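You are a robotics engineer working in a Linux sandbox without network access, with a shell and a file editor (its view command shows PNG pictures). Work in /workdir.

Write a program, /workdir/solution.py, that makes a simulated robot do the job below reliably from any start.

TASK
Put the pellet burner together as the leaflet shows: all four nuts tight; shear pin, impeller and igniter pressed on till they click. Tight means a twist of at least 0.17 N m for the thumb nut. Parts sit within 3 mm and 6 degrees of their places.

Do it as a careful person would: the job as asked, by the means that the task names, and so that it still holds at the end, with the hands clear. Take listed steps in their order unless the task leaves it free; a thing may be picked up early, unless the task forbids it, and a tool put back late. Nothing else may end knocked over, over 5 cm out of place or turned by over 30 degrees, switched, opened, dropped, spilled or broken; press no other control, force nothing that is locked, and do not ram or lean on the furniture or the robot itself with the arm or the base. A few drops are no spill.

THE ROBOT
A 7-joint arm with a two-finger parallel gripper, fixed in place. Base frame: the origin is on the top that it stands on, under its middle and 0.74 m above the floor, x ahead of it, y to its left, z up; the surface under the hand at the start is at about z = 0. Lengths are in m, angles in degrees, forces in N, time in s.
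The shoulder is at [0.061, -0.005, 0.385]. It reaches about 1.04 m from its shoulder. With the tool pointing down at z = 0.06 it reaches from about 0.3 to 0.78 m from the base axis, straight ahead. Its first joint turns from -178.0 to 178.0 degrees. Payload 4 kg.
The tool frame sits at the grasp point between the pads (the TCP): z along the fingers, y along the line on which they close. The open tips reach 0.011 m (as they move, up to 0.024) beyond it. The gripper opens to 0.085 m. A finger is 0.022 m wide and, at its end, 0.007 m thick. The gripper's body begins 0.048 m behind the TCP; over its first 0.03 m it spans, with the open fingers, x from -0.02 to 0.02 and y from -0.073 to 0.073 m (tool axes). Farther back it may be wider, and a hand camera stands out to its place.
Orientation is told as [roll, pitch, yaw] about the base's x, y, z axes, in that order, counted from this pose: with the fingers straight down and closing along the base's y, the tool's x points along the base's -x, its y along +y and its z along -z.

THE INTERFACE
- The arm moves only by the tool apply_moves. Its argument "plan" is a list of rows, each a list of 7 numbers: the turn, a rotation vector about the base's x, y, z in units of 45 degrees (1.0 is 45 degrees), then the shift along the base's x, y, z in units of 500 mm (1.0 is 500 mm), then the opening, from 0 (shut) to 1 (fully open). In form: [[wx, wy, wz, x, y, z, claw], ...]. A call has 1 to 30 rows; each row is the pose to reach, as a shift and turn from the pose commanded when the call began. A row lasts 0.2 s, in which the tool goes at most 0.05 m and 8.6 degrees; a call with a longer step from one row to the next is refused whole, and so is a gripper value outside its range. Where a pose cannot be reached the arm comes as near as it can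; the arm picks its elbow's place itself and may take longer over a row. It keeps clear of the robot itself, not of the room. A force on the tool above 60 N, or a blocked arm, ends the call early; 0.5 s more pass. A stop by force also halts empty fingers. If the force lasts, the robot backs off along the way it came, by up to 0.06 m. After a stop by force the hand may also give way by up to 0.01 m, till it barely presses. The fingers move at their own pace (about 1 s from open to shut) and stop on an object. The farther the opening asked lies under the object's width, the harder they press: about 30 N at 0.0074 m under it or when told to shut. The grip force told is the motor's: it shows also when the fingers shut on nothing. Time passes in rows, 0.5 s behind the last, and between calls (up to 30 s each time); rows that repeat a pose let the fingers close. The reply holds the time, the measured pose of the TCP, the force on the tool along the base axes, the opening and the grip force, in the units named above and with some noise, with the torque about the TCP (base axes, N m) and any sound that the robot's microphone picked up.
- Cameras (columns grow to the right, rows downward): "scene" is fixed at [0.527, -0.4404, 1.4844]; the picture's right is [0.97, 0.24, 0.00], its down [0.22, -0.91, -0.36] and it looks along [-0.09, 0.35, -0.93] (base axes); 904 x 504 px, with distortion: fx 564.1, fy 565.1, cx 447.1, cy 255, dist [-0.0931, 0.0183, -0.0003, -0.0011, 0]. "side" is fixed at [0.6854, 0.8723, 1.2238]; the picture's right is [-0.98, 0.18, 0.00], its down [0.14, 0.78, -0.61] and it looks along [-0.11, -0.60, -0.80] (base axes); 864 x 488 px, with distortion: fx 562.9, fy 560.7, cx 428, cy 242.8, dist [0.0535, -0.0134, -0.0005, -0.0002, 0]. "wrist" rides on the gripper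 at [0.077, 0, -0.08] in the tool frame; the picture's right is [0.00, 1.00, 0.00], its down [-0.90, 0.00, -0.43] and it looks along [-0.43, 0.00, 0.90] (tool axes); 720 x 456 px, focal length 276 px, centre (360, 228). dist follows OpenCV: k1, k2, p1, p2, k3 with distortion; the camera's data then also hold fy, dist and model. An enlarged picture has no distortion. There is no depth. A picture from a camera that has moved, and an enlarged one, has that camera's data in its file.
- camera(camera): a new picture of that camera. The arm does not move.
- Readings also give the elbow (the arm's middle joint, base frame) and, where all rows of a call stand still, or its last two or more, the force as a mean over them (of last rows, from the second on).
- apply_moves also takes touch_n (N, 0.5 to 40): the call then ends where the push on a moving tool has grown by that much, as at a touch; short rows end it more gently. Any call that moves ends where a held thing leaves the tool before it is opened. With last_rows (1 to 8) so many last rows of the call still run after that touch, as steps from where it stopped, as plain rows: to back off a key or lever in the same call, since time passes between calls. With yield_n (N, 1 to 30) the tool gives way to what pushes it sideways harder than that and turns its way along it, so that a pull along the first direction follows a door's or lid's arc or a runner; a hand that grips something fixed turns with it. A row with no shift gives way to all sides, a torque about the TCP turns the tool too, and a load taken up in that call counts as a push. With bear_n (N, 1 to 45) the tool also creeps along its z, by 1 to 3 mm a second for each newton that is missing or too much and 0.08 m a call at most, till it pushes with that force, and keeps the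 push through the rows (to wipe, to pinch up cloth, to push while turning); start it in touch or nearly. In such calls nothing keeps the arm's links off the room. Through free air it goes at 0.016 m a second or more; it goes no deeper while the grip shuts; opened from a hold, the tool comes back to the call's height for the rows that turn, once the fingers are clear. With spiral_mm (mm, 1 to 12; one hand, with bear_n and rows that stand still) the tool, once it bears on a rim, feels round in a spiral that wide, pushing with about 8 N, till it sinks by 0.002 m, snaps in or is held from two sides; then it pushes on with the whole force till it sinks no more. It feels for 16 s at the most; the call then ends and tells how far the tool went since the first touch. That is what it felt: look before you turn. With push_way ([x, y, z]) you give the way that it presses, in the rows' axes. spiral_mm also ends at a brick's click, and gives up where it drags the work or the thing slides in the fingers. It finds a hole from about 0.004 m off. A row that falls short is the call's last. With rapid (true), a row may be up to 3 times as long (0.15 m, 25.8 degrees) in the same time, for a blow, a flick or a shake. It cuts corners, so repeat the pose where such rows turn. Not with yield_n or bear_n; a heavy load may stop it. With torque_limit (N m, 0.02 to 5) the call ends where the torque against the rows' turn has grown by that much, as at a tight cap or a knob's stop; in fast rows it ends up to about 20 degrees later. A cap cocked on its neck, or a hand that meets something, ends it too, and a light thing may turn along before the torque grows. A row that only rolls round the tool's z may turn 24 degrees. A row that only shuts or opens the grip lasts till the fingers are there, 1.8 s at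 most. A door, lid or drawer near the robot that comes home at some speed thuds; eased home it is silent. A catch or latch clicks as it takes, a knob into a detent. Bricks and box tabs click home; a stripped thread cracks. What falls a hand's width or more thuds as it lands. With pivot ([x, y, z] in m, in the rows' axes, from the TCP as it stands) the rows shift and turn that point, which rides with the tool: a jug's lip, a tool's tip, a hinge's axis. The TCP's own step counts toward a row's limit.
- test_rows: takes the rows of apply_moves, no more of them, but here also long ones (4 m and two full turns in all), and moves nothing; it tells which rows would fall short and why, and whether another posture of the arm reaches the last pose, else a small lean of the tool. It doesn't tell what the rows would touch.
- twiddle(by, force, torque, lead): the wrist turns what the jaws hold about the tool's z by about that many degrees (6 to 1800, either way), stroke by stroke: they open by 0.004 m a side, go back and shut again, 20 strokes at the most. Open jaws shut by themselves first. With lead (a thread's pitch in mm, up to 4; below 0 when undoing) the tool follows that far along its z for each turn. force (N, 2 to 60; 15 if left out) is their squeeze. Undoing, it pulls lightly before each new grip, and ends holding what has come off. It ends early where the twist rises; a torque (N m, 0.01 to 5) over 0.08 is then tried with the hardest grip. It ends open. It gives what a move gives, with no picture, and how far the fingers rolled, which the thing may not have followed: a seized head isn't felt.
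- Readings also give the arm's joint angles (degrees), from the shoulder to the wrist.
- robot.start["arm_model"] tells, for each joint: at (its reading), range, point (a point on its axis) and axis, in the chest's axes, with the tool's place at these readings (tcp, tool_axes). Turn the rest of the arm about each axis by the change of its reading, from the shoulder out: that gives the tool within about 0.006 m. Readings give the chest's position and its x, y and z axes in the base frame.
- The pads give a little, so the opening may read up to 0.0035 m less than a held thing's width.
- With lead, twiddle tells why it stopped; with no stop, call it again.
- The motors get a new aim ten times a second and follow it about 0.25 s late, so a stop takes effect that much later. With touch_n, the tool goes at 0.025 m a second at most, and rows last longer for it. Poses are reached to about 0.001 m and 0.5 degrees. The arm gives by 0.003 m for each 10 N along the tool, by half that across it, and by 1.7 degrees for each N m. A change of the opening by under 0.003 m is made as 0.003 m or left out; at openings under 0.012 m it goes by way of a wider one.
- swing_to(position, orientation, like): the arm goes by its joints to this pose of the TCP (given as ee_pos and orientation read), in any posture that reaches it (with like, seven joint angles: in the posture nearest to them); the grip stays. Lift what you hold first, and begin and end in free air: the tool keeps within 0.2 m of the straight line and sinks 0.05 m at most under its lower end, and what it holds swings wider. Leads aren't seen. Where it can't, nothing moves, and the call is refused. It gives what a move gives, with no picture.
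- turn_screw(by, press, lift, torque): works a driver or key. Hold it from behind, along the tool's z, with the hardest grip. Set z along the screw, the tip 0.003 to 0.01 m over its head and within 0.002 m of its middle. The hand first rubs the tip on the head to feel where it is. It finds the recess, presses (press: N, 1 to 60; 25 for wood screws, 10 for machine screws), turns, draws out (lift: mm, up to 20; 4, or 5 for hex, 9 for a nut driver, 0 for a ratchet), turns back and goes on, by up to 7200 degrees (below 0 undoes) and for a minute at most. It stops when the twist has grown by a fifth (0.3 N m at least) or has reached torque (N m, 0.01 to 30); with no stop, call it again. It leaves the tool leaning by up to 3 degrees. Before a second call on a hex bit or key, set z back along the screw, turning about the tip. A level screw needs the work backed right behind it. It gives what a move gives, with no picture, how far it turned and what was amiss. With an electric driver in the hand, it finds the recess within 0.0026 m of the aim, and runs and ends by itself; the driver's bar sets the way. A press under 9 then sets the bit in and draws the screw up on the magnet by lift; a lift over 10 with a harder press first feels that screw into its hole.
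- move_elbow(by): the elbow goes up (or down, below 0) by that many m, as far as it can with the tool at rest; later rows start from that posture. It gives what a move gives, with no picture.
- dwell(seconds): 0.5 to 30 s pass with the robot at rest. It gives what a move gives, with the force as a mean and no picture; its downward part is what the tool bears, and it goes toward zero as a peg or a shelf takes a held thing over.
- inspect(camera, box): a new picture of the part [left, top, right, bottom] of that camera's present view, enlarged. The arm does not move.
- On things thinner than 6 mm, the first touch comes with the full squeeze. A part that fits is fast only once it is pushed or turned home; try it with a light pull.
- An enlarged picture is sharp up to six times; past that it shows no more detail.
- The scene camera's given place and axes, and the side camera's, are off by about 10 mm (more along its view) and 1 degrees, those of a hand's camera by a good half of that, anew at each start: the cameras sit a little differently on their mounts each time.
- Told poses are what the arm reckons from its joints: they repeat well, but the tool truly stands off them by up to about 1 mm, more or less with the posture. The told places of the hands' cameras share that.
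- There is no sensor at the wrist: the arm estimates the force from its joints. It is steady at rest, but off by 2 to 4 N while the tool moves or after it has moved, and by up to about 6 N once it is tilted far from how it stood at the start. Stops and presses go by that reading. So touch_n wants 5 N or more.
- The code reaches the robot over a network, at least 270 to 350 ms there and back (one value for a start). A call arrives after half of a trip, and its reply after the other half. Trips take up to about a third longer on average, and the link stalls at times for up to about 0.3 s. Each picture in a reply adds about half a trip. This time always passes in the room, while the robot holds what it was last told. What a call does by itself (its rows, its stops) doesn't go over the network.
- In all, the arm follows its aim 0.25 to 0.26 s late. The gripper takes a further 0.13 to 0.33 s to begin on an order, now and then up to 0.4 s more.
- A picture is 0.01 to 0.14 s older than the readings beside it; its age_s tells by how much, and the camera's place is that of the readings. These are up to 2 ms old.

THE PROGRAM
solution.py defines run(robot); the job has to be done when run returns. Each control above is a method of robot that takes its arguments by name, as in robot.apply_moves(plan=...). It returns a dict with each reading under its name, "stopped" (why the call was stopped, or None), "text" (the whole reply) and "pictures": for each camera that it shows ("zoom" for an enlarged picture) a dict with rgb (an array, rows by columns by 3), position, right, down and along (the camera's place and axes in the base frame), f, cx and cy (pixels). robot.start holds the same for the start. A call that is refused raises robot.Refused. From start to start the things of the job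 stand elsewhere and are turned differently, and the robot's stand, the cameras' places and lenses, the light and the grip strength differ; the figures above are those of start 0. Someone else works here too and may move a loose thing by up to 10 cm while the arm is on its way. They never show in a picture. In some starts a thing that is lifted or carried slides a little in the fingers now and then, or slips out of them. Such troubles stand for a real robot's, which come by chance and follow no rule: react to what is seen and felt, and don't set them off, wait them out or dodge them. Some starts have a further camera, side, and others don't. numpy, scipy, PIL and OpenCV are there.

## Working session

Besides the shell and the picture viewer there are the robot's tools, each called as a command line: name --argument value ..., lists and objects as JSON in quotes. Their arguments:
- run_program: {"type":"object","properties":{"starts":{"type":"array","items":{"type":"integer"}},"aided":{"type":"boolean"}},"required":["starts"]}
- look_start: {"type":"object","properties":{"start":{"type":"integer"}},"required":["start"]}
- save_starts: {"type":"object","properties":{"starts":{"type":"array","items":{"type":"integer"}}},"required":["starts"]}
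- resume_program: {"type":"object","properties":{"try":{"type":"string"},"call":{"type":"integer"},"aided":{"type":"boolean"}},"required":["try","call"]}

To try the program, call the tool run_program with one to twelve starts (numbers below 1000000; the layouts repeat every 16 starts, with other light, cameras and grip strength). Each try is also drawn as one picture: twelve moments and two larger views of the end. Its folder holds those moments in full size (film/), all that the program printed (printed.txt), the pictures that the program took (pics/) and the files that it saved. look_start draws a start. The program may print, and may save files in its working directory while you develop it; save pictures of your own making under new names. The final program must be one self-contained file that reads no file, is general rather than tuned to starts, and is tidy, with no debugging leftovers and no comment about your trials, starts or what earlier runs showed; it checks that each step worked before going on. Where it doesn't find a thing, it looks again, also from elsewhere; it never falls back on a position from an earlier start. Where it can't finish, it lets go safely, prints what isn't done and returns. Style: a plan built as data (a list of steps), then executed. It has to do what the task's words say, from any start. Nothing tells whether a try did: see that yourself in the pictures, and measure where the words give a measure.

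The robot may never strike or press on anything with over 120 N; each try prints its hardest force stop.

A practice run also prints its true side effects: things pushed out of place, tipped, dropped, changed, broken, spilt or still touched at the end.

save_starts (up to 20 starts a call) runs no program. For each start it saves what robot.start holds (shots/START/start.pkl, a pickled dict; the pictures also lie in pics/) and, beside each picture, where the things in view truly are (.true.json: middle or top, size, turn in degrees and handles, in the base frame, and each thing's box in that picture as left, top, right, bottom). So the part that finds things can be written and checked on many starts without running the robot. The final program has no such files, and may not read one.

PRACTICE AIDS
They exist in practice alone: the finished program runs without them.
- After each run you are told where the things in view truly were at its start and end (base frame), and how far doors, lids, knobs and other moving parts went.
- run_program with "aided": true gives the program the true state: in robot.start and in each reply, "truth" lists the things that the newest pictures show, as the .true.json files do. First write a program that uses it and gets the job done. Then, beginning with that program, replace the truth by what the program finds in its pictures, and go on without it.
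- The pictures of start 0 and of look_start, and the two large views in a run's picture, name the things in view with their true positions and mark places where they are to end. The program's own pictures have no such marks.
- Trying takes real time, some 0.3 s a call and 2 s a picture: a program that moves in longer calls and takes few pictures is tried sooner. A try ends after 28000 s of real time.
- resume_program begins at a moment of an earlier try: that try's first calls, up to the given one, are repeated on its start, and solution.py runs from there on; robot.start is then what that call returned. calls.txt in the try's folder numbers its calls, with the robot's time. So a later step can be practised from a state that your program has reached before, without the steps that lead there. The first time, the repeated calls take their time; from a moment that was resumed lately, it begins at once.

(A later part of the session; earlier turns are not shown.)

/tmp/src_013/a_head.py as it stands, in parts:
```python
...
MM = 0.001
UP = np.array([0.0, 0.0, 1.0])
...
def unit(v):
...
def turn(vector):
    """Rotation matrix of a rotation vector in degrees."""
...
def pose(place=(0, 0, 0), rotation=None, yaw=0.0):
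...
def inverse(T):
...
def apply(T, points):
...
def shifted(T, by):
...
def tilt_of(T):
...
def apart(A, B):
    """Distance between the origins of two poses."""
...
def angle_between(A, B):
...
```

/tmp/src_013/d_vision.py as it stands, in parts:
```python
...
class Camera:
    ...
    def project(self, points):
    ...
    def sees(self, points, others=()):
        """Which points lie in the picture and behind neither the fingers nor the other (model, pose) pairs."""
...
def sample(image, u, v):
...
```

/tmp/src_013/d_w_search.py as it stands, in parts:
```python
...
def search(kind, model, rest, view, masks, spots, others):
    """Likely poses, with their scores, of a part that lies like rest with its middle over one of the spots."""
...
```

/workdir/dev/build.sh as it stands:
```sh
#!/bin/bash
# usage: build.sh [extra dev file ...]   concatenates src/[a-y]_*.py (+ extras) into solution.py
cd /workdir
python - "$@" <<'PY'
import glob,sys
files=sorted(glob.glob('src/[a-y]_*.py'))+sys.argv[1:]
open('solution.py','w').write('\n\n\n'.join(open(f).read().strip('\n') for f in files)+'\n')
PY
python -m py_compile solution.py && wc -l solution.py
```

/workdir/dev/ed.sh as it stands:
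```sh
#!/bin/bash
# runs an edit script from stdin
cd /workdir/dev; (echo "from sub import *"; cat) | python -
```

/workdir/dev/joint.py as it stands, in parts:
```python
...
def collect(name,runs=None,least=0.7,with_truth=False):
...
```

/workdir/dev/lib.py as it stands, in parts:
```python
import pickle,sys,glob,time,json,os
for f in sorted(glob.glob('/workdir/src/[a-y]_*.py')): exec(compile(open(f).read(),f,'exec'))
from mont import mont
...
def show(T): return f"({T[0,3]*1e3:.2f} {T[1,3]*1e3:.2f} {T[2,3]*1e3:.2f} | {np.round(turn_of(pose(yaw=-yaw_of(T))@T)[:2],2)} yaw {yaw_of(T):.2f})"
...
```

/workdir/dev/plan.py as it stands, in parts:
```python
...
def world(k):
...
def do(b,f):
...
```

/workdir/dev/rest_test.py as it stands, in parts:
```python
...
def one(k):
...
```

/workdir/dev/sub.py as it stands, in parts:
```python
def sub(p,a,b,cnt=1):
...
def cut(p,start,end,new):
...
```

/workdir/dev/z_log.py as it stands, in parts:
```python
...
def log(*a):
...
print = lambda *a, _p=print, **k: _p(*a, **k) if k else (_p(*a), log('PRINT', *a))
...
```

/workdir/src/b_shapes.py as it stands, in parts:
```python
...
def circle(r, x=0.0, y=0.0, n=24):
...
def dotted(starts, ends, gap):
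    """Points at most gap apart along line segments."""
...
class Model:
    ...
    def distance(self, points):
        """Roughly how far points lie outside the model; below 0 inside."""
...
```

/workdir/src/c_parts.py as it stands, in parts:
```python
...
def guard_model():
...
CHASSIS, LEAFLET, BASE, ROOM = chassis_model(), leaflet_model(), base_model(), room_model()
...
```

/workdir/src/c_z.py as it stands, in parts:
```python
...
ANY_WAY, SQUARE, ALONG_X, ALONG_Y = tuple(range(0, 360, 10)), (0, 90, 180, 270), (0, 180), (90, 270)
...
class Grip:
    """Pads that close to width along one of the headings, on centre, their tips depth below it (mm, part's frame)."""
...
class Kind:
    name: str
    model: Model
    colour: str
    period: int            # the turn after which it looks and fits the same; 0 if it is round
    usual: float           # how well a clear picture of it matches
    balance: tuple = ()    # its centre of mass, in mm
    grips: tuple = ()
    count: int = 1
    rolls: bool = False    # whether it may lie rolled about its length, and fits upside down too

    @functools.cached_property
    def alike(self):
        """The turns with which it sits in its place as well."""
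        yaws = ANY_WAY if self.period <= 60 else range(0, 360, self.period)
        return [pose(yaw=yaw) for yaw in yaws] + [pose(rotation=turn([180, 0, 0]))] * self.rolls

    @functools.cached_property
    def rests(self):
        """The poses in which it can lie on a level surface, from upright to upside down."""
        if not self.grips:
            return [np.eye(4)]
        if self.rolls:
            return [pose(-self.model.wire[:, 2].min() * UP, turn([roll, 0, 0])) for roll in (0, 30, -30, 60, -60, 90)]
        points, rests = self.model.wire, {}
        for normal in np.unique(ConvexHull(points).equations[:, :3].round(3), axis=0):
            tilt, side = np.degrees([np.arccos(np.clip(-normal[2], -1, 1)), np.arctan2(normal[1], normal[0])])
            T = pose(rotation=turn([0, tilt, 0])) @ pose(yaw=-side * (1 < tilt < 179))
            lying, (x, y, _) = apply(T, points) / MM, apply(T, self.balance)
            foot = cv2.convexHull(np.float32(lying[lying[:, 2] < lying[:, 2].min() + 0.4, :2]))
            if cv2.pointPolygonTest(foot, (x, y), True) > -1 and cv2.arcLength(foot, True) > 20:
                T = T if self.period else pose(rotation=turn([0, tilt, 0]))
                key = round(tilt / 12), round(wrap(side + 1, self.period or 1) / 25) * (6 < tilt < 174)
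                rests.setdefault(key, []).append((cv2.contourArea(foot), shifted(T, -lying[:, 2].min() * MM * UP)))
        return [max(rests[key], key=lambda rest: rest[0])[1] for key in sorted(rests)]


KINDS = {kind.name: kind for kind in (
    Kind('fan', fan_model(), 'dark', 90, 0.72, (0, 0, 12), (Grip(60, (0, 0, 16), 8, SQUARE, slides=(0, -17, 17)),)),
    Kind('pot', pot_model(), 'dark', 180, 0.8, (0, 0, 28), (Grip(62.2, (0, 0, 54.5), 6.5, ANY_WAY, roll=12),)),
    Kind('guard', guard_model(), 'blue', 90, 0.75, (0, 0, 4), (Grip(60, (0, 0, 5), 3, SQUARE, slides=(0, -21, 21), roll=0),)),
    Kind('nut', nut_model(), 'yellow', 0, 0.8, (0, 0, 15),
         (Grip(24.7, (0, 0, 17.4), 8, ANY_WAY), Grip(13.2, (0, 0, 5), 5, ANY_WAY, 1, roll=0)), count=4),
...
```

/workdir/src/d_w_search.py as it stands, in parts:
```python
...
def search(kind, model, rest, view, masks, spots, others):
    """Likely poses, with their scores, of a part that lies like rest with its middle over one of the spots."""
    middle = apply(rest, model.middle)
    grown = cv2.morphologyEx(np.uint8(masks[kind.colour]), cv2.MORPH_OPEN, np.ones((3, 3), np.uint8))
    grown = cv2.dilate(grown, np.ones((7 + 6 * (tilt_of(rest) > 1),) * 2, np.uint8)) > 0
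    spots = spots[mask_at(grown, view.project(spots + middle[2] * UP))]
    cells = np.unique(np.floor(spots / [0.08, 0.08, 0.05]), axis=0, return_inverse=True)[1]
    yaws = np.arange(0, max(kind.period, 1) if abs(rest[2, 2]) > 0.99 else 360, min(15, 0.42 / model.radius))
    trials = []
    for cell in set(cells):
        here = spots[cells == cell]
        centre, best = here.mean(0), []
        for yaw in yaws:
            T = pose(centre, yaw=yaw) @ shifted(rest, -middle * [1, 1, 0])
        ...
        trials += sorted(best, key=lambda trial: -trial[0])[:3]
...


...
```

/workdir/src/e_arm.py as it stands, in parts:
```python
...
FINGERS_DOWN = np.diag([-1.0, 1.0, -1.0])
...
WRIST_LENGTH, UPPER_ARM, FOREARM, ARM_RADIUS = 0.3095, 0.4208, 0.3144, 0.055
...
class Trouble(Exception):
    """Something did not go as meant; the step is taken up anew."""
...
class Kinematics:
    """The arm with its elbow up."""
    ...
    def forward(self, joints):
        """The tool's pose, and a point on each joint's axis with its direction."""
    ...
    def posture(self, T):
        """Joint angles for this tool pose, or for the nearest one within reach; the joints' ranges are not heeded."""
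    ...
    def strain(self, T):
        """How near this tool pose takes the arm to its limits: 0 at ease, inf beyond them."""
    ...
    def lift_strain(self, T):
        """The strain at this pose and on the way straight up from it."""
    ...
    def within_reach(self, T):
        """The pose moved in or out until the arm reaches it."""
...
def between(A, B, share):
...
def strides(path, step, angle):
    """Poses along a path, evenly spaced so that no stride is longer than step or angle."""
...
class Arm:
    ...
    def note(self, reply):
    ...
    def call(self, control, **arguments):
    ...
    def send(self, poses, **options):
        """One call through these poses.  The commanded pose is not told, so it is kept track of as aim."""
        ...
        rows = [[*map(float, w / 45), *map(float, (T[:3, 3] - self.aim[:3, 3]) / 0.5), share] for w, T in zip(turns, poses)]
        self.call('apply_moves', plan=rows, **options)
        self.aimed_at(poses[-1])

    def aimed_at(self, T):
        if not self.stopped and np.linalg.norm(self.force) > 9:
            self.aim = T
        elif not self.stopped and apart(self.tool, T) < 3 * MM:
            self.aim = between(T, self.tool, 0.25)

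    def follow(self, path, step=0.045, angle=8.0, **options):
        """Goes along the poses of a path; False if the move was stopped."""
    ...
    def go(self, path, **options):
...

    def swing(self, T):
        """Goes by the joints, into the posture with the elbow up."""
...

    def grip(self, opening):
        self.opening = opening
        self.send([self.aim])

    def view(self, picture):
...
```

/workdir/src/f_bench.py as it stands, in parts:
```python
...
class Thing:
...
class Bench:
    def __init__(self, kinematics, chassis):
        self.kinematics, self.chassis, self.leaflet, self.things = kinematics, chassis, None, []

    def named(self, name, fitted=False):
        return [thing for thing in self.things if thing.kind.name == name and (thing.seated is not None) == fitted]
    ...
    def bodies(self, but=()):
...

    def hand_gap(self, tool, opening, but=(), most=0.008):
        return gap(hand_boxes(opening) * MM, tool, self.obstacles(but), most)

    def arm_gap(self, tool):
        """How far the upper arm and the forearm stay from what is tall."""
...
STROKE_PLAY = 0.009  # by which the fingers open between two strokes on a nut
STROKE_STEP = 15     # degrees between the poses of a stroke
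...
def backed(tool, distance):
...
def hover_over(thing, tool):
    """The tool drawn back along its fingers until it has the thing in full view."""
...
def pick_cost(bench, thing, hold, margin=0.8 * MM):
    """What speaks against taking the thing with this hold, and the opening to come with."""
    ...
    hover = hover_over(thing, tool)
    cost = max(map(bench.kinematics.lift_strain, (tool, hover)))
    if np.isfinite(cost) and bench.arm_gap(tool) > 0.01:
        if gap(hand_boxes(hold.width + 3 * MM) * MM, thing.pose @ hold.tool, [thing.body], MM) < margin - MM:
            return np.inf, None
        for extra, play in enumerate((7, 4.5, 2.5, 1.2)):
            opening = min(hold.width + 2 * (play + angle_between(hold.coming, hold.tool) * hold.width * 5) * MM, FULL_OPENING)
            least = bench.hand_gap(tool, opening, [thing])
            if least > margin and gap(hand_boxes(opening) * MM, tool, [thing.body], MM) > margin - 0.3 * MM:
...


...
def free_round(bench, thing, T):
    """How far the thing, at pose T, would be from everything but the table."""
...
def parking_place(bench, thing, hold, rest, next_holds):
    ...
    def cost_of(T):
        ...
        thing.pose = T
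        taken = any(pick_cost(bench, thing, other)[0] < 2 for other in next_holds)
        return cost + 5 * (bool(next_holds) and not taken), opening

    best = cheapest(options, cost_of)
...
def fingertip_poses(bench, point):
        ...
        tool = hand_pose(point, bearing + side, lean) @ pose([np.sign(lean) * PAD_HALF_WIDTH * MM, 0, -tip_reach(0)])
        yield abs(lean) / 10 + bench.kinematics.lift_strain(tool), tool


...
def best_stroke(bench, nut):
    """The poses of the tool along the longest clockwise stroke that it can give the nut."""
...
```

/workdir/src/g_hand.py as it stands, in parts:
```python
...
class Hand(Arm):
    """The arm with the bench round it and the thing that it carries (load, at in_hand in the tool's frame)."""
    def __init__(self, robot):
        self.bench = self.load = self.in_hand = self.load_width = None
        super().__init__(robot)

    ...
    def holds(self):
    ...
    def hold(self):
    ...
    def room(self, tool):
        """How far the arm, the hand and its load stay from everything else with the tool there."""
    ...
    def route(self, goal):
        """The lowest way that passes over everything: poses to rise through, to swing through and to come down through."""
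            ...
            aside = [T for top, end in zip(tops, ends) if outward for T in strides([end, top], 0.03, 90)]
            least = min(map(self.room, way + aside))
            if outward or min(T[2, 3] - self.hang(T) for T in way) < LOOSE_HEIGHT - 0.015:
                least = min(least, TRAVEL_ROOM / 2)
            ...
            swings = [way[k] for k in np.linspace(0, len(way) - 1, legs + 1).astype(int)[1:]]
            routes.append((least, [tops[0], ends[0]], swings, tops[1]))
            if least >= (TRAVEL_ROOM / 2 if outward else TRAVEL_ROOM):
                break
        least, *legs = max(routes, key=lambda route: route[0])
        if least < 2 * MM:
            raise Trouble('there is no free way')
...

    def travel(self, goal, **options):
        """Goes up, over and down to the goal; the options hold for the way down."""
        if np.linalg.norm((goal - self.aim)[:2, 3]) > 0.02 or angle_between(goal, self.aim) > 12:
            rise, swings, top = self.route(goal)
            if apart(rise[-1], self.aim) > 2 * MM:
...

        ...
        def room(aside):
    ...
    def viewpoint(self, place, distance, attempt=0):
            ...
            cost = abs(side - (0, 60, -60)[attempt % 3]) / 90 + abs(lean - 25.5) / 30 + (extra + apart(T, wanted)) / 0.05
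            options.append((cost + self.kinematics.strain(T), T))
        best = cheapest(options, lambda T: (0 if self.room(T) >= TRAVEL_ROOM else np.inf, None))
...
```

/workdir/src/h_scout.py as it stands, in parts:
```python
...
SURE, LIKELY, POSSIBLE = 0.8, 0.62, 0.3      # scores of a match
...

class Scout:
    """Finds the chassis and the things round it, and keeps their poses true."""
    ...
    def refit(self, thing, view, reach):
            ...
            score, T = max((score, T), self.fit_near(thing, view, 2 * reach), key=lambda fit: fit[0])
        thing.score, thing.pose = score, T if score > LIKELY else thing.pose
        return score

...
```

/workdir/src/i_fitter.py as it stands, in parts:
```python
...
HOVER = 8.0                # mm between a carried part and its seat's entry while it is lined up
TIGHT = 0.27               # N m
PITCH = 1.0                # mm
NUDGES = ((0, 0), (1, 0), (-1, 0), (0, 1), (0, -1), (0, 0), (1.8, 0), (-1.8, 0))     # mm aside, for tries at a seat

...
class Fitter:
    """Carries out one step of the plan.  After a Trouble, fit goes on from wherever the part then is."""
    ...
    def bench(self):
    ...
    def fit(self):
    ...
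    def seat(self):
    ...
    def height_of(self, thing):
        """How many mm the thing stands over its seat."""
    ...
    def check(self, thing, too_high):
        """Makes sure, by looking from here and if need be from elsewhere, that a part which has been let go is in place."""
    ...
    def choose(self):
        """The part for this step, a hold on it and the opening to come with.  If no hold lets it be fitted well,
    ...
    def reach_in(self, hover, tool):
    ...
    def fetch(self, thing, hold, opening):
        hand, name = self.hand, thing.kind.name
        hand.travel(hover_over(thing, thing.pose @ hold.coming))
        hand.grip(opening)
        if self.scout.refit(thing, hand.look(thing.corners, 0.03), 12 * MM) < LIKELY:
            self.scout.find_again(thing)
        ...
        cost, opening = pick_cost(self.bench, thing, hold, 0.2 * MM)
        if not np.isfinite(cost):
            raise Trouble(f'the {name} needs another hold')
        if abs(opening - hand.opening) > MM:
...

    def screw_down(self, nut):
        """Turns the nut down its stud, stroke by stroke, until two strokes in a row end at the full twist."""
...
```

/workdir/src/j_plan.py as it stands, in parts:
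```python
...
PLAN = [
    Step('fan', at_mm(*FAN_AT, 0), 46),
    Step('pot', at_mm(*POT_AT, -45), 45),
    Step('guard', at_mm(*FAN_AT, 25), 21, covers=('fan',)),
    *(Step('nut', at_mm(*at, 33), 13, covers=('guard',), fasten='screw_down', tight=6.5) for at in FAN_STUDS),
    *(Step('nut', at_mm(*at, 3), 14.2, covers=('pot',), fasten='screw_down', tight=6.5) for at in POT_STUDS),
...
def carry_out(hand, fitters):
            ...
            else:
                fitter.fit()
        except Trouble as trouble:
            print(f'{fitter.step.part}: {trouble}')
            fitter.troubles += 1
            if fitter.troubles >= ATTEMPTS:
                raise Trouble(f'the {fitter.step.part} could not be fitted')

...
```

```bash
cd /workdir/dev; cat > /tmp/t3.py <<'E'
import sys; sys.path.insert(0,'/workdir/dev')
from plan import *
for k in (10,6):
    b,h=world(k); kin=b.kinematics
    rows=[]
    for l in open(f'/workdir/runs/017_start{k}/log.txt'):
        m=re.search(r' q \[([^\]]*)\]',l)
        if m:
            q=np.array(m[1].split(),float); J=kin.forward(q)[1]; P=dotted(J[[1,3]],J[[3,5]],0.02)
            rows.append((min(mm.distance(apply(inverse(T),P)).min() for mm,T in [(ROOM,b.table),(LEAFLET,b.leaflet)])-ARM_RADIUS,l[:14],q))
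    for r in sorted(rows,key=lambda r:r[0])[:3]: print(k,r)
    print([ (round(r[0],2),r[2][2]) for r in rows if r[2][2]>70][:5])
E
python /tmp/t3.py; sed -n '/NUT height 5.41/,+28p' ../runs/018_start1/log.txt | tail -22 | cut -c1-150
```

```text
10 (np.float64(0.012580583032025437), '[109 227s]    ', array([ -7.,  58.,  -3.,  98., -65.,  54., 149.]))
10 (np.float64(0.015863441058970827), '[107 224s]    ', array([ -6.,  60.,  -4.,  98., -67.,  52., 150.]))
10 (np.float64(0.015863441058970827), '[108 225s]    ', array([ -6.,  60.,  -4.,  98., -67.,  52., 150.]))
[(np.float64(0.09), np.float64(71.0)), (np.float64(0.09), np.float64(71.0)), (np.float64(0.09), np.float64(72.0)), (np.float64(0.09), np.float64(72.0)), (np.float64(0.09), np.float64(73.0))]
6 (np.float64(0.07283268736357476), '[114 231s]    ', array([ 33.,  61.,  -4.,  75., -17.,  74., 153.]))
6 (np.float64(0.07283268736357476), '[115 233s]    ', array([ 33.,  61.,  -4.,  75., -17.,  74., 153.]))
6 (np.float64(0.08544603833598835), '[78 160s]    .', array([  1.,  53.,   1.,  92.,  -6.,  39., -38.]))
[(np.float64(0.27), np.float64(76.0)), (np.float64(0.27), np.float64(75.0)), (np.float64(0.27), np.float64(77.0)), (np.float64(0.27), np.float64(76.0)), (np.float64(0.27), np.float64(78.0))]
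[378 630s]    . apply_moves 1  p [ 219.6 -192.   104.1] F [-0.  1.  0.] Mz 0.09 w 24.8 g 42 q [-42  36   5 143  16   3  55]  mean force: [-0.1, 0.73, 
[379 634s]    . apply_moves 19  p [ 218.  -193.6  103.4] F [-4.  4. -0.] Mz 0.11 w 24.8 g 42 q [-54  36   2 142 -55   6 -14]  
[380 636s]    . apply_moves 1  p [ 218.4 -194.2  103.8] F [-0.  2. -1.] Mz 0.09 w 33.5 g 0 q [-54  36   2 142 -55   6 -14]  mean force: [-0.93, 2.89, 
[381 641s]    . apply_moves 19  p [ 220.5 -192.   103.3] F [-0.  1. -2.] Mz 0.16 w 33.5 g 0 q [-43  36   4 142  19   4  52]  
[382 642s]    . apply_moves 1  p [ 220.2 -191.8  103.4] F [-0.  2. -1.] Mz 0.14 w 23.0 g 42 q [-43  36   4 142  19   4  52]  mean force: [-0.34, 1.34,
[383 647s]    . apply_moves 19  p [ 217.8 -194.1  102.9] F [-5. -0. -2.] Mz -0.04 w 23.0 g 41 q [-54  36   2 142 -57   6 -12]  
[384 648s]    . apply_moves 1  p [ 218.1 -193.5  103.3] F [-1.  0. -2.] Mz -0.07 w 33.8 g 0 q [-54  36   2 142 -57   6 -12]  mean force: [-2.16, 0.51,
[385 653s]    . apply_moves 19  p [ 220.  -192.5  102.9] F [-2.  1. -1.] Mz 0.11 w 33.8 g 0 q [-42  36   5 143  17   3  53]  
[386 655s]    . apply_moves 1  p [ 219.8 -192.   103. ] F [-2.  2. -1.] Mz 0.10 w 24.8 g 42 q [-42  36   5 143  17   3  53]  mean force: [-1.87, 1.42,
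[387 660s]    . apply_moves 19  p [ 217.7 -193.8  102.7] F [-3.  3. -0.] Mz 0.08 w 24.8 g 41 q [-55  36   1 142 -54   6 -16]  
[388 661s]    . apply_moves 1  p [ 217.8 -193.8  102.7] F [-0.  1. -0.] Mz 0.07 w 33.5 g 0 q [-55  36   1 142 -54   6 -15]  mean force: [-0.41, 0.91, 
[389 666s]    . apply_moves 19  p [ 221.1 -192.5  102.5] F [-2.  2. -0.] Mz 0.00 w 33.5 g 0 q [-43  36   4 142  20   4  51]  
[390 668s]    . apply_moves 1  p [ 220.5 -191.7  103.5] F [-2.  4.  0.] Mz -0.03 w 24.8 g 42 q [-43  36   4 142  20   4  51]  mean force: [-1.45, 3.03
[391 672s]    . apply_moves 19  p [ 217.5 -194.1  102.9] F [-4.  0. -1.] Mz 0.05 w 24.8 g 42 q [-55  36   1 142 -52   5 -18]  
[392 674s]    . apply_moves 1  p [ 217.5 -194.2  102.9] F [ 0.  1. -1.] Mz 0.04 w 33.5 g 0 q [-55  36   1 142 -52   5 -18]  mean force: [0.07, 0.78, -
[393 679s]    . apply_moves 19  p [ 221.2 -192.3  101.9] F [-2. -0. -1.] Mz 0.19 w 33.5 g 0 q [-42  36   5 142  22   3  49]  
[394 681s]    . apply_moves 1  p [ 220.8 -191.5  101.7] F [-2.  2. -0.] Mz 0.19 w 23.0 g 41 q [-42  36   4 142  22   4  49]  mean force: [-2.0, 0.59, 
[395 685s]    . apply_moves 19  p [ 217.2 -194.4  101.6] F [-6.  0. -1.] Mz 0.02 w 23.0 g 42 q [-56  36   0 142 -50   4 -20]  
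[396 687s]    . apply_moves 1  p [ 217.2 -194.4  101.6] F [ 1.  2. -0.] Mz 0.03 w 33.8 g 0 q [-56  36   0 142 -50   4 -20]  mean force: [0.36, 2.03, -
[397 692s]    . apply_moves 19  p [ 221.  -191.7  101.7] F [-1.  3. -3.] Mz 0.16 w 33.8 g 0 q [-42  36   4 142  24   3  47]  
[398 694s]    . apply_moves 1  p [ 220.7 -191.4  101.8] F [-1.  4. -2.] Mz 0.15 w 24.8 g 42 q [-42  36   4 142  24   3  47]  mean force: [-1.19, 3.13,
[399 699s]    . apply_moves 19  p [ 217.4 -194.6  101.6] F [-4. -2.  3.] Mz 0.11 w 24.8 g 42 q [-56  36  -1 142 -48   4 -22]  
```

```bash
cd /workdir; dev/ed.sh <<'E'
S='/workdir/src/'
# --- arm
sub(S+'e_arm.py','''        self.call('apply_moves', plan=rows, **options)
        self.aimed_at(poses[-1])

    def aimed_at(self, T):
        if not self.stopped and np.linalg.norm(self.force) > 9:
            self.aim = T
        elif not self.stopped and apart(self.tool, T) < 3 * MM:
            self.aim = between(T, self.tool, 0.25)
''','''        reply, goal = self.call('apply_moves', plan=rows, **options), poses[-1]
        arrived = apart(self.tool, goal) < 3 * MM and angle_between(self.tool, goal) < 3
        if 'out of reach' in reply['text'] and not arrived:
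            self.stopped = 'the pose is out of reach'
        elif not self.stopped and np.linalg.norm(self.force) > 5:
            self.aim = goal
        elif not self.stopped and arrived:
            self.aim = between(goal, self.tool, 0.25)
''')
sub(S+'e_arm.py','''        self.opening = opening
        self.send([self.aim])
''','''        self.opening, aim = opening, self.aim
        self.send([aim])
        self.aim = self.aim if self.stopped else aim
''')
cut(S+'e_arm.py','    def swing(self, T):','    def grip(self','''    def swing(self, T, splits=2):
        """Goes by the joints, into the posture with the elbow up; where that is refused, in shorter stages."""
        angles = Rotation.from_matrix(T[:3, :3] @ FINGERS_DOWN).as_euler('xyz', degrees=True)
        try:
            self.note(self.robot.swing_to(position=(T[:3, 3] - self.offset).tolist(), orientation=angles.tolist(),
                                          like=self.kinematics.posture(T).tolist()))
        except self.robot.Refused:
            way = self.kinematics.way(self.aim, T)
            if splits and len(way) > 3:
                self.swing(way[len(way) // 2], splits - 1)
                self.swing(T, splits - 1)
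            else:
                self.follow(way[1:])
        if self.stopped:
            raise Trouble(f'a swing was stopped: {self.stopped}')

''')
# --- search
sub(S+'d_w_search.py','''    grown = cv2.dilate(grown, np.ones((7 + 6 * (tilt_of(rest) > 1),) * 2, np.uint8)) > 0
''','''    grown = cv2.morphologyEx(grown, cv2.MORPH_CLOSE, np.ones((35, 35), np.uint8))
    grown = cv2.dilate(grown, np.ones((7 + 6 * (tilt_of(rest) > 1),) * 2, np.uint8)) > 0
''')
sub(S+'c_z.py','''    rolls: bool = False    # whether it may lie rolled about its length, and fits upside down too
''','''    rolls: bool = False    # whether it may lie rolled about its length, and fits upside down too
    topples: bool = True   # whether it may come to lie otherwise than upright
''')
sub(S+'c_z.py','''        if not self.grips:
            return [np.eye(4)]''','''        if not (self.grips and self.topples):
            return [np.eye(4)]''')
sub(S+'c_z.py','''    Kind('guard', guard_model(), 'blue', 90, 0.75, (0, 0, 4), (Grip(60, (0, 0, 5), 3, SQUARE, slides=(0, -21, 21), roll=0),)),''',
'''    Kind('guard', guard_model(), 'blue', 90, 0.75, (0, 0, 4),
         (Grip(60, (0, 0, 5), 3, SQUARE, slides=(0, -21, 21), roll=0),), topples=False),''')
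sub(S+'h_scout.py','''class Scout:''','''def by_label(fan, T, view, others):
    """The fan's faces differ only by the blue label on the upper one.  Of the poses that look like T, this is the one
    nearest to its present pose that has the label on the side where the view shows it."""
    def facing(T):
        return unit(view.eye - apply(T, fan.kind.model.middle)) @ T[:3, 2]

    def blueness(points):
        uv = view.project(points)
        return np.median(sample(view.log, uv[:, :1], uv[:, 1:])[:, 0] @ [-1, 0, 1])

    poses = [T @ flip @ alike for flip in (np.eye(4), pose(25 * MM * UP, turn([180, 0, 0]))) for alike in fan.kind.alike]
    front = max(poses, key=facing)
    hub, frame = (apply(front, np.c_[circle(r), np.full(24, 25)] * MM) for r in (5, 28.5))
    if facing(front) > 0.25 and view.sees(hub, others).all():
        poses = [T for T in poses if (facing(T) > 0) == (blueness(hub) > blueness(frame) + 0.25)]
    return min(poses, key=lambda T: angle_between(T, fan.pose))


class Scout:''')
sub(S+'h_scout.py','''        thing.score, thing.pose = score, T if score > LIKELY else thing.pose
        return score''','''        if score > LIKELY:
            thing.pose = by_label(thing, T, view, self.bench.bodies([thing])) if thing.kind.name == 'fan' else T
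        thing.score = score
        return score''')
E
cat > /tmp/t4.py <<'E'
import sys; sys.path.insert(0,'/workdir/dev')
from joint import *
for run in sorted(glob.glob('/workdir/runs/017_start*')):
  for v,T,tag,ch,tr in collect('fan',[os.path.basename(run)],0.8,True):
    f=lambda T: unit(v.eye-apply(T,KINDS['fan'].model.middle))@T[:3,2]
    P=[T,T@pose(25*MM*UP,turn([180,0,0]))]; fr=max(P,key=f)
    def bl(p):
        uv=v.project(p); return np.median(sample(v.log,uv[:,:1],uv[:,1:])[:,0]@[-1,0,1])
    hub,frame=(apply(fr,np.c_[circle(r),np.full(24,25)]*MM) for r in(5,28.5))
    th=Thing(KINDS['fan'],T)
    print(tag,'tilt %.0f facing %.2f blue %.2f'%(tilt_of(T),f(fr),bl(hub)-bl(frame)),v.sees(hub).all(),'->tilt %.0f yawz %.0f'%(tilt_of(by_label(th,T,v,[])),np.degrees(np.arctan2(*by_label(th,T,v,[])[1::-1,2]))))
E
python /tmp/t4.py; cd dev; python rest_test.py 0 2 3 5 6 9 | grep -v '^{' | awk '$2=="fan" || /WRONG/'
```

```text
0 fan       up 0.58 ev   33 | best other 180 1.00 WRONG | by ev 180  234 EVWRONG
2 fan       up 1.11 ev  281 | best other 180 1.08       | by ev 180  264 
3 fan       up 0.43 ev  -44 | best other 180 1.02 WRONG | by ev 180  208 EVWRONG
5 fan       up 0.50 ev  -10 | best other 180 1.07 WRONG | by ev 180  231 EVWRONG
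6 fan       up 0.49 ev  -21 | best other 180 1.07 WRONG | by ev 180  234 EVWRONG
9 fan       up 1.07 ev  238 | best other 180 1.02       | by ev 180  214 
0 guard     up 0.96 ev  349 | best other 180 1.14 WRONG | by ev 180  129 
2 guard     up 0.94 ev  302 | best other 180 1.12 WRONG | by ev 180  128 
3 guard     up 0.96 ev  326 | best other 180 1.15 WRONG | by ev 180  126 
5 guard     up 1.00 ev  370 | best other 180 1.13 WRONG | by ev 180  130 
6 guard     up 1.11 ev  344 | best other 180 1.20 WRONG | by ev 180  120 
9 guard     up 0.99 ev  329 | best other 180 1.13 WRONG | by ev 180  128 Traceback (most recent call last):
  File "<stdin>", line 4, in <module>
  File "/workdir/dev/sub.py", line 2, in sub
    p='/workdir/'+p; s=open(p).read(); assert a in s,(p,a); open(p,'w').write(s.replace(a,b,cnt))
                       ~~~~^^^
FileNotFoundError: [Errno 2] No such file or directory: '/workdir//workdir/src/e_arm.py'
Traceback (most recent call last):
  File "/tmp/t4.py", line 11, in <module>
    print(tag,'tilt %.0f facing %.2f blue %.2f'%(tilt_of(T),f(fr),bl(hub)-bl(frame)),v.sees(hub).all(),'->tilt %.0f yawz %.0f'%(tilt_of(by_label(th,T,v,[])),np.degrees(np.arctan2(*by_label(th,T,v,[])[1::-1,2]))))
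                                                                                                                                        ^^^^^^^^
NameError: name 'by_label' is not defined
```

```bash
cd /workdir; cat dev/sub.py; dev/ed.sh <<'E'
S='src/'
# --- arm
sub(S+'e_arm.py','''        self.call('apply_moves', plan=rows, **options)
        self.aimed_at(poses[-1])

    def aimed_at(self, T):
        if not self.stopped and np.linalg.norm(self.force) > 9:
            self.aim = T
        elif not self.stopped and apart(self.tool, T) < 3 * MM:
            self.aim = between(T, self.tool, 0.25)
''','''        reply, goal = self.call('apply_moves', plan=rows, **options), poses[-1]
        arrived = apart(self.tool, goal) < 3 * MM and angle_between(self.tool, goal) < 3
        if 'out of reach' in reply['text'] and not arrived:
            self.stopped = 'the pose is out of reach'
        elif not self.stopped and np.linalg.norm(self.force) > 5:
            self.aim = goal
        elif not self.stopped and arrived:
            self.aim = between(goal, self.tool, 0.25)
''')
sub(S+'e_arm.py','''        self.opening = opening
        self.send([self.aim])
''','''        self.opening, aim = opening, self.aim
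        self.send([aim])
        self.aim = self.aim if self.stopped else aim
''')
cut(S+'e_arm.py','    def swing(self, T):','    def grip(self','''    def swing(self, T, splits=2):
        """Goes by the joints, into the posture with the elbow up; where that is refused, in shorter stages."""
        angles = Rotation.from_matrix(T[:3, :3] @ FINGERS_DOWN).as_euler('xyz', degrees=True)
        try:
            self.note(self.robot.swing_to(position=(T[:3, 3] - self.offset).tolist(), orientation=angles.tolist(),
                                          like=self.kinematics.posture(T).tolist()))
        except self.robot.Refused:
            way = self.kinematics.way(self.aim, T)
            if splits and len(way) > 3:
                self.swing(way[len(way) // 2], splits - 1)
                self.swing(T, splits - 1)
            else:
                self.follow(way[1:])
        if self.stopped:
            raise Trouble(f'a swing was stopped: {self.stopped}')

''')
# --- search
sub(S+'d_w_search.py','''    grown = cv2.dilate(grown, np.ones((7 + 6 * (tilt_of(rest) > 1),) * 2, np.uint8)) > 0
''','''    grown = cv2.morphologyEx(grown, cv2.MORPH_CLOSE, np.ones((35, 35), np.uint8))
    grown = cv2.dilate(grown, np.ones((7 + 6 * (tilt_of(rest) > 1),) * 2, np.uint8)) > 0
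''')
sub(S+'c_z.py','''    rolls: bool = False    # whether it may lie rolled about its length, and fits upside down too
''','''    rolls: bool = False    # whether it may lie rolled about its length, and fits upside down too
    topples: bool = True   # whether it may come to lie otherwise than upright
''')
sub(S+'c_z.py','''        if not self.grips:
            return [np.eye(4)]''','''        if not (self.grips and self.topples):
            return [np.eye(4)]''')
sub(S+'c_z.py','''    Kind('guard', guard_model(), 'blue', 90, 0.75, (0, 0, 4), (Grip(60, (0, 0, 5), 3, SQUARE, slides=(0, -21, 21), roll=0),)),''',
'''    Kind('guard', guard_model(), 'blue', 90, 0.75, (0, 0, 4),
         (Grip(60, (0, 0, 5), 3, SQUARE, slides=(0, -21, 21), roll=0),), topples=False),''')
sub(S+'h_scout.py','''class Scout:''','''def by_label(fan, T, view, others):
    """The fan's faces differ only by the blue label on the upper one.  Of the poses that look like T, this is the one
    nearest to its present pose that has the label on the side where the view shows it."""
    def facing(T):
        return unit(view.eye - apply(T, fan.kind.model.middle)) @ T[:3, 2]

    def blueness(points):
        uv = view.project(points)
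        return np.median(sample(view.log, uv[:, :1], uv[:, 1:])[:, 0] @ [-1, 0, 1])

    poses = [T @ flip @ alike for flip in (np.eye(4), pose(25 * MM * UP, turn([180, 0, 0]))) for alike in fan.kind.alike]
    front = max(poses, key=facing)
    hub, frame = (apply(front, np.c_[circle(r), np.full(24, 25)] * MM) for r in (5, 28.5))
    if facing(front) > 0.25 and view.sees(hub, others).all():
        poses = [T for T in poses if (facing(T) > 0) == (blueness(hub) > blueness(frame) + 0.25)]
    return min(poses, key=lambda T: angle_between(T, fan.pose))


class Scout:''')
sub(S+'h_scout.py','''        thing.score, thing.pose = score, T if score > LIKELY else thing.pose
        return score''','''        if score > LIKELY:
            thing.pose = by_label(thing, T, view, self.bench.bodies([thing])) if thing.kind.name == 'fan' else T
        thing.score = score
        return score''')
E
python /tmp/t4.py; cd dev; python rest_test.py 0 2 3 5 6 9 | grep -v '^{' | awk '$2=="fan" || /WRONG/'
```

```text
def sub(p,a,b,cnt=1):
    p='/workdir/'+p; s=open(p).read(); assert a in s,(p,a); open(p,'w').write(s.replace(a,b,cnt))
def cut(p,start,end,new):
    p='/workdir/'+p; s=open(p).read(); i=s.index(start); j=s.index(end,i) if end else len(s); open(p,'w').write(s[:i]+new+s[j:])
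017_start0:56:refit tilt 0 facing 0.88 blue 0.76 True ->tilt 0 yawz 87
017_start0:74:sits tilt 0 facing 0.80 blue 0.60 True ->tilt 0 yawz 0
017_start10:45:refit tilt 0 facing 1.00 blue 0.72 True ->tilt 0 yawz -114
017_start10:61:sits tilt 0 facing 0.99 blue 0.75 True ->tilt 0 yawz -71
017_start2:46:refit tilt 0 facing 0.90 blue 0.65 True ->tilt 0 yawz -80
017_start2:56:refit tilt 0 facing 0.79 blue 0.63 True ->tilt 0 yawz 71
017_start2:76:refit tilt 180 facing 0.42 blue 0.75 True ->tilt 0 yawz 30
017_start2:91:refit tilt 90 facing 0.40 blue 0.68 True ->tilt 90 yawz 29
017_start3:85:refit tilt 0 facing 0.66 blue 0.70 True ->tilt 0 yawz 72
017_start3:105:refit tilt 179 facing 0.38 blue 0.75 True ->tilt 1 yawz 53
017_start3:119:refit tilt 90 facing 0.35 blue 0.86 True ->tilt 90 yawz 120
017_start3:125:refit tilt 89 facing 0.32 blue -0.02 True ->tilt 89 yawz 120
017_start3:137:refit tilt 90 facing 0.44 blue 0.83 True ->tilt 90 yawz 108
017_start3:161:refit tilt 90 facing 0.33 blue 0.00 True ->tilt 90 yawz 78
017_start3:167:refit tilt 90 facing 0.85 blue 0.78 True ->tilt 90 yawz 78
017_start3:173:refit tilt 90 facing 0.29 blue 0.03 True ->tilt 90 yawz 78
017_start3:179:refit tilt 90 facing 0.85 blue 0.76 True ->tilt 90 yawz 78
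017_start3:185:refit tilt 90 facing 0.28 blue 0.01 True ->tilt 90 yawz 78
017_start3:191:refit tilt 90 facing 0.85 blue 0.76 True ->tilt 90 yawz 78
017_start3:197:refit tilt 90 facing 0.28 blue 0.02 True ->tilt 90 yawz 78
017_start3:203:refit tilt 90 facing 0.85 blue 0.76 True ->tilt 90 yawz 78
017_start3:209:refit tilt 90 facing 0.28 blue 0.02 True ->tilt 90 yawz 78
017_start5:53:refit tilt 0 facing 0.80 blue 0.77 True ->tilt 0 yawz -176
017_start5:70:sits tilt 0 facing 0.72 blue 0.59 True ->tilt 0 yawz -135
017_start6:52:refit tilt 0 facing 0.90 blue 0.81 True ->tilt 0 yawz 0
017_start6:70:sits tilt 0 facing 0.84 blue 0.79 True ->tilt 0 yawz -166
017_start8:51:refit tilt 0 facing 0.69 blue 0.73 True ->tilt 0 yawz 162
017_start8:69:sits tilt 0 facing 0.61 blue 0.60 True ->tilt 0 yawz 153
017_start9:83:refit tilt 0 facing 0.88 blue 0.69 True ->tilt 0 yawz 0
017_start9:98:sits tilt 0 facing 0.82 blue 0.62 True ->tilt 0 yawz -0
0 fan       up 1.01 ev  236 | best other 180 1.00       | by ev 180  234 
2 fan       up 1.12 ev  281 | best other 180 1.08       | by ev 180  264 
3 fan       up 1.07 ev  232 | best other 180 1.02       | by ev 180  208 
5 fan       up 1.10 ev  245 | best other 180 1.07       | by ev 180  231 
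6 fan       up 1.08 ev  248 | best other 180 1.07       | by ev 180  234 
9 fan       up 1.05 ev  231 | best other 180 1.02       | by ev 180  214 
```

```bash
cd /workdir; dev/ed.sh <<'E'
S='src/'
sub(S+'i_fitter.py','''TIGHT = 0.27               # N m
PITCH = 1.0                # mm
''','''PITCH = 0.85               # mm by which a nut sinks in a turn of the hand
CORNER_RISE = 1.2 * MM     # by which the corners of a tight nut push the pads apart, at well over 0.17 N m
''')
cut(S+'i_fitter.py','    def screw_down(self, nut):',None,'''    def rides_over(self, path):
        """Twists along the path, row by row, until the pads ride over the nut's corners; False if the nut goes along."""
        hand, narrowest = self.hand, self.hand.width
        for T in strides([hand.aim, *path], 0.045, 7.6):
            hand.go([T])
            if hand.width > narrowest + CORNER_RISE:
                return True
            narrowest = min(narrowest, hand.width)
        return False

    def screw_down(self, nut):
        """Turns the nut down its stud, stroke by stroke, until it has withstood the pads twice."""
        hand, stroke, width = self.hand, best_stroke(self.bench, nut), nut.kind.grips[0].width * MM
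        height, sunk, stops, squeeze = self.height_of(nut), 0.0, 0, 0.0
        hand.travel(backed(stroke[0], 0.03))
        hand.grip(width + STROKE_PLAY)
        self.reach_in(backed(stroke[0], 0.03), stroke[0])
        hand.load_width = width
        while stops < 2 and sunk < height + 2.5:
            poses = [shifted(T, -min(sunk, height) * MM * UP) for T in stroke]
            hand.go(poses[round(angle_between(hand.aim, poses[0]) / STROKE_STEP)::-1])
            hand.grip(squeeze)
            if not hand.holds():
                break
            squeeze = width - 4 * MM if hand.reply['grip_force'] > 35 else squeeze
            path = [hand.aim @ inverse(poses[0]) @ T for T in poses[1:]]
            if sunk > height - 0.9:
                stops += self.rides_over(path)
            else:
                hand.go(path)
            sunk += PITCH * angle_between(hand.tool, poses[0]) / 360
            hand.grip(width + STROKE_PLAY)
        hand.grip(width + STROKE_PLAY)
        hand.go([backed(hand.aim, 0.025)])
        self.check(nut, 0 if stops == 2 else self.step.tight)
        if stops < 2:
            raise Trouble('the nut does not come tight')
''')
sub(S+'i_fitter.py','''        hand, name = self.hand, thing.kind.name
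        hand.travel(hover_over(thing, thing.pose @ hold.coming))
        hand.grip(opening)
''','''        hand, name, before = self.hand, thing.kind.name, thing.pose
        hand.travel(hover_over(thing, thing.pose @ hold.coming))
        hand.grip(opening)
''')
sub(S+'i_fitter.py','''        if not np.isfinite(cost):
            raise Trouble(f'the {name} needs another hold')''','''        if np.isinf(cost) or angle_between(before, thing.pose) > 20:
            raise Trouble(f'the {name} needs another hold')''')
sub(S+'f_bench.py','''        self.kinematics, self.chassis, self.leaflet, self.things = kinematics, chassis, None, []
''','''        self.kinematics, self.chassis, self.leaflet, self.things = kinematics, chassis, None, []
        self.failures = []         # tool poses at which the present step has gone wrong
''')
sub(S+'f_bench.py','''    def hand_gap(self, tool, opening''','''    def doubt(self, tool):
        """What speaks against coming once more as the hand came when something went wrong."""
        return sum(1.0 for T in self.failures if apart(T, tool) < 0.13 and np.trace(T[:3, :3].T @ tool[:3, :3]) > 2.96)

    def hand_gap(self, tool, opening''')
sub(S+'f_bench.py','''    cost = max(map(bench.kinematics.lift_strain, (tool, hover)))
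''','''    cost = max(map(bench.kinematics.lift_strain, (tool, hover))) + bench.doubt(tool)
''')
sub(S+'f_bench.py','''        return np.inf, None
    down, best = min(bench.hand_gap(T, width, [thing]) for T in coming), (np.inf, None)
''','''        return np.inf, None
    cost += bench.doubt(tool)
    down, best = min(bench.hand_gap(T, width, [thing]) for T in coming), (np.inf, None)
''')
sub(S+'f_bench.py','''        yield abs(lean) / 10 + bench.kinematics.lift_strain(tool), tool''','''        yield abs(lean) / 10 + bench.kinematics.lift_strain(tool) + bench.doubt(tool), tool''')
sub(S+'g_hand.py','''        self.bench = self.load = self.in_hand = self.load_width = None
''','''        self.bench = self.load = self.in_hand = self.load_width = self.goal = None
''')
sub(S+'g_hand.py','''        """Goes up, over and down to the goal; the options hold for the way down."""
''','''        """Goes up, over and down to the goal; the options hold for the way down."""
        self.goal = goal
''')
sub(S+'g_hand.py','''options.append((cost + self.kinematics.strain(T), T))''','''options.append((cost + self.kinematics.strain(T) + self.bench.doubt(T), T))''')
sub(S+'j_plan.py','''                fitter.fit()
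        except Trouble as trouble:
            print(f'{fitter.step.part}: {trouble}')
''','''                fitter.fit()
                hand.bench.failures.clear()
        except Trouble as trouble:
            print(f'{fitter.step.part}: {trouble}')
            hand.bench.failures.append(hand.goal)
''')
E
cat > dev/snap.py <<'E'
from lib import *
def restore(run,n):
    d=pickle.load(open(f'/workdir/runs/{run}/snap_{n}.pkl','rb'))
    kin=Kinematics.__new__(Kinematics); kin.__dict__.update(d['kin'])
    b=Bench(kin,d['chassis']); b.leaflet=d['leaflet']; b.things=[Thing(KINDS[k],T,1,s) for k,T,s in d['things']]
    h=Hand.__new__(Hand); h.bench=b; h.kinematics=kin; h.load=None; h.mount=d['mount']; h.width=h.opening=d['opening']
    q=[l for l in open(f'/workdir/runs/{run}/log.txt') if ' q [' in l and int(l[1:].split()[0])<=n][-1]
    h.aim=h.tool=kin.forward(np.array(re.search(r' q \[([^\]]*)\]',q)[1].split(),float))[0]
    s=Scout(h); s.bench=b; s.in_stand=d['in_stand']
    return h,s
E
cat > /tmp/t5.py <<'E'
import sys; sys.path.insert(0,'/workdir/dev')
from snap import *
h,s=restore('017_start2',91); f=Fitter(s,PLAN[0]); th,hold,op=f.choose()
goal=hover_over(th,th.pose@hold.coming); k=h.kinematics
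print('start',h.room(h.aim),h.bench.arm_gap(h.aim),'goal',h.room(goal),h.bench.arm_gap(goal),k.posture(goal),k.posture(h.aim))
for dz in (0,.03,.06,.1,.15,.2,.3):
    print(dz,[ (round(h.room(T),3),round(h.bench.arm_gap(T),3)) for T in (k.within_reach(shifted(T,dz*UP)) for T in (h.aim,goal))])
print(apply(inverse(h.bench.chassis),np.array([h.aim[:3,3],goal[:3,3],k.shoulder])))
E
python /tmp/t5.py
```

```text
start -0.002629845596106406 0.019904508719171203 goal 0.013203201401071389 0.013203201401071389 [ 87.498  48.275   0.     95.693 -12.44   42.129 -48.527] [ 68.756  75.835   0.     58.289 -31.692  87.499 149.52 ]
0 [(np.float64(-0.003), np.float64(0.02)), (np.float64(0.013), np.float64(0.013))]
0.03 [(np.float64(-0.003), np.float64(0.02)), (np.float64(0.014), np.float64(0.014))]
0.06 [(np.float64(-0.003), np.float64(0.02)), (np.float64(0.013), np.float64(0.013))]
0.1 [(np.float64(-0.003), np.float64(0.02)), (np.float64(0.013), np.float64(0.013))]
0.15 [(np.float64(-0.003), np.float64(0.02)), (np.float64(0.013), np.float64(0.013))]
0.2 [(np.float64(-0.003), np.float64(0.02)), (np.float64(0.013), np.float64(0.013))]
0.3 [(np.float64(-0.003), np.float64(0.02)), (np.float64(0.013), np.float64(0.013))]
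[[-0.522  0.151  0.011]
 [-0.538  0.112  0.046]
 [-0.187 -0.204  0.325]]
```

```bash
cd /workdir; dev/ed.sh <<'E'
S='src/'
sub(S+'g_hand.py','''            least = min(map(self.room, way + aside))
''','''            rooms = [self.room(T) for T in way + aside]
            least = min(rooms)
''')
sub(S+'g_hand.py','''            routes.append((least, [tops[0], ends[0]], swings, tops[1]))''','''            routes.append((least + np.mean(rooms) / 8, least, [tops[0], ends[0]], swings, tops[1]))''')
sub(S+'g_hand.py','''        least, *legs = max(routes, key=lambda route: route[0])
        if least < 2 * MM:''','''        _, least, *legs = max(routes, key=lambda route: route[0])
        if least < min(3 * MM, self.room(self.aim), self.room(goal)) - MM:''')
sub(S+'f_bench.py','''        taken = any(pick_cost(bench, thing, other)[0] < 2 for other in next_holds)
        return cost + 5 * (bool(next_holds) and not taken), opening''','''        taken = any(pick_cost(bench, thing, other)[0] < 2 for other in next_holds)
        cramped = 1 - bench.hand_gap(backed(T @ hold.tool, 0.06), opening, [thing], 0.03) / 0.03
        return cost + 2 * cramped + 5 * (bool(next_holds) and not taken), opening''')
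E
cat >> /tmp/t5.py <<'E'
r=h.route(goal); print([show(T) for T in r[0]],[show(T) for T in r[1]])
E
python /tmp/t5.py | tail -1; cd dev; time python plan.py
```

```text
['(75.37 487.76 184.43 | [-161.97   -0.86] yaw -156.04)', '(67.50 237.88 184.43 | [-161.97   -0.86] yaw -156.04)'] ['(48.65 221.86 184.43 | [179.13   0.03] yaw 29.27)']
0 52s fan:t0 pot:t5 gua:t0 nut:t0s150l0 nut:t0s150l0 nut:t0s150l0 nut:t12r18s150l8 bea:t0 mot:t0 aug:t0d14c2 pin:t5 imp:t5 cov:t30 ign:t8 spr:t16 fun:t20o5
1 16s fan:t8 pot:t12 gua:t12 nut:t0s150l0 nut:t0s150l0 nut:t0s150l0 nut:t8s150l4 bea:t8 mot:t12 aug:t10Pd4 pin:t12 imp:t2 cov:t12 ign:t0 spr:t0 fun:t5
2 18s fan:t12 pot:t0 gua:t25 nut:t0s150l0 nut:t0s150l0 nut:t0s150l0 nut:t5s150l0 bea:t16r12 mot:t25 aug:t5P pin:t20 imp:t12 cov:t5 ign:t0 spr:t0 fun:t0
3 27s fan:t25 pot:t0 gua:t5 nut:t5s150l0 nut:t5s150l0 nut:t12s150l0 nut:t16s150l0 bea:t8 mot:t20 aug:t5P pin:t8 imp:t5 cov:t2 ign:t0 spr:t2 fun:t0
4 37s fan:t20r6 pot:t5 gua:t12 nut:t0s150l0 nut:t0s150l0 nut:t5s150l0 nut:t25s150l8 bea:t12 mot:t8 aug:t0P>PARK0>t5Pd4c3 pin:t12 imp:t12 cov:t12 ign:t0 spr:t0 fun:t5
5 16s fan:t12 pot:t5 gua:t8 nut:t0s150l0 nut:t0s150l0 nut:t0s150l0 nut:t12s150l4 bea:t12 mot:t8 aug:t10Pd4 pin:t12 imp:t2 cov:t8 ign:t0 spr:t2 fun:t5
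6 49s fan:t0 pot:t5 gua:t35c3 nut:t0s150l0 nut:t0s150l0 nut:t12s150l0 nut:t20r6o5s150l4 bea:t0 mot:t0 aug:t0P pin:t12 imp:t0 cov:t40 ign:t8 spr:t5 fun:t5
7 26s fan:t2 pot:t5 gua:t8 nut:t0s150l0 nut:t0s150l0 nut:t12s150l0 nut:t25s150l4 bea:t12 mot:t8 aug:t10Pd4 pin:t12 imp:t2 cov:t12 ign:t0 spr:t2 fun:t5
8 29s fan:t20 pot:t5 gua:t5 nut:t5s150l4 nut:t0s150l0 nut:t0s150l0 nut:t12s150l4 mot:t16 aug:t30P>PARK0>t10Po5d4 pin:t35 imp:t16 cov:t12 ign:t0 spr:t0 fun:t12
9 53s fan:t2 pot:t5 gua:t8 nut:t0s150l0 nut:t0s150l0 nut:t20s150l0 nut:t16r18s150l4c6 bea:t12 mot:t16 aug:t5Pd4 pin:t12 imp:t2 cov:t12 ign:t0 spr:t2 fun:t5
10 31s fan:t30 pot:t12 gua:t50c3 nut:t0s150l0 nut:t0s150l0 nut:t0s150l0 nut:t2s150l0 bea:t5 mot:t8 aug:t0P pin:t0 imp:t45 cov:t8 ign:t0 spr:t12 fun:t0
11 41s fan:t8 pot:t0 gua:t12 nut:t0s150l0 nut:t0s150l0 nut:t0s150l0 nut:t20s150l0 bea:t2 mot:t12 aug:t0P pin:t8 imp:t16 cov:t0 ign:t2 spr:t35 fun:t0
12 34s fan:t20 pot:t12 gua:t0 nut:t0s150l0 nut:t16s150l0 nut:t20s150l0 nut:t20s150l24 bea:t0 mot:t8c2 aug:t0P pin:t2 imp:t2 cov:t5 ign:t5 spr:t5 fun:t0
13 31s fan:t12 pot:t0 gua:t20 nut:t0s150l0 nut:t0s150l0 nut:t5s150l0 nut:t12s150l0 bea:t5 mot:t8 aug:t0P pin:t5 imp:t0 cov:t2 ign:t0 spr:t16 fun:t0
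14 27s fan:t0 pot:t0 gua:t8 nut:t0s150l0 nut:t5s150l0 nut:t8s150l0 nut:t12s150l0 bea:t16 mot:t12 aug:t0P pin:t5 imp:t16 cov:t0 ign:t0 spr:t16 fun:t0
15 24s fan:t2 pot:t0 gua:t8 nut:t0s150l0 nut:t0s150l0 nut:t8s150l0 nut:t12s150l0 bea:t5 mot:t12 aug:t0P pin:t5 imp:t25 cov:t0 ign:t0 spr:t0 fun:t0
real	4m27.328s
user	8m29.572s
sys	0m0.101s
```

```bash
cd /workdir; cat > dev/fallen.py <<'E'
from plan import *
def case(a):
    name,ri,k,seed=a; rng=np.random.default_rng(seed); b,h=world(k); t0=time.time()
    for step in PLAN:
        f=Fitter(h,step)
        if not b.named(step.part): return f'{name} {k} missing'
        th=b.named(step.part)[0]
        if step.part==name: break
        th.pose=f.seat(); th.seated=inverse(b.chassis)@th.pose
    if name=='nut': b.things=[t for t in b.things if t.kind.name!='nut' or t is th]
    rest=th.kind.rests[ri]; at=th.middle*[1,1,0]
    for _ in range(300):
        T=pose(at+np.r_[rng.normal(0,.03,2),0],yaw=rng.uniform(0,360))@shifted(rest,-apply(rest,th.kind.model.middle)*[1,1,0])
        if free_round(b,th,T)>0.001: break
    th.pose=T; fr=free_round(b,th,T)
    try: s=do(b,f)[0]
    except Trouble as e: s='TROUBLE '+str(e)
    return f'{name:9s} rest {ri} {tilt_of(rest):3.0f} k {k:2d} seed {seed} free {fr*1e3:2.0f} {time.time()-t0:3.0f}s {s}'
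if __name__=='__main__':
    names=sys.argv[3:] or ['nut','pin','igniter','funnel','bearing','impeller','spreader','cover','motor','pot','fan']
    n,procs=int(sys.argv[1]),int(sys.argv[2]); rng=np.random.default_rng(1)
    jobs=[(name,ri,int(rng.integers(16)),int(rng.integers(1000))) for name in names for ri,r in enumerate(KINDS[name].rests) if tilt_of(r)>5 for _ in range(n)]
    from multiprocessing import Pool
    for r in Pool(procs).imap(case,jobs): print(r,flush=True)
E
dev/build.sh dev/z_log.py; cd dev; (nohup nice -n 19 python fallen.py 6 1 > /tmp/fallen.txt 2>&1 &) ; sleep 45; cat /tmp/fallen.txt
```

```text
2339 solution.py
```

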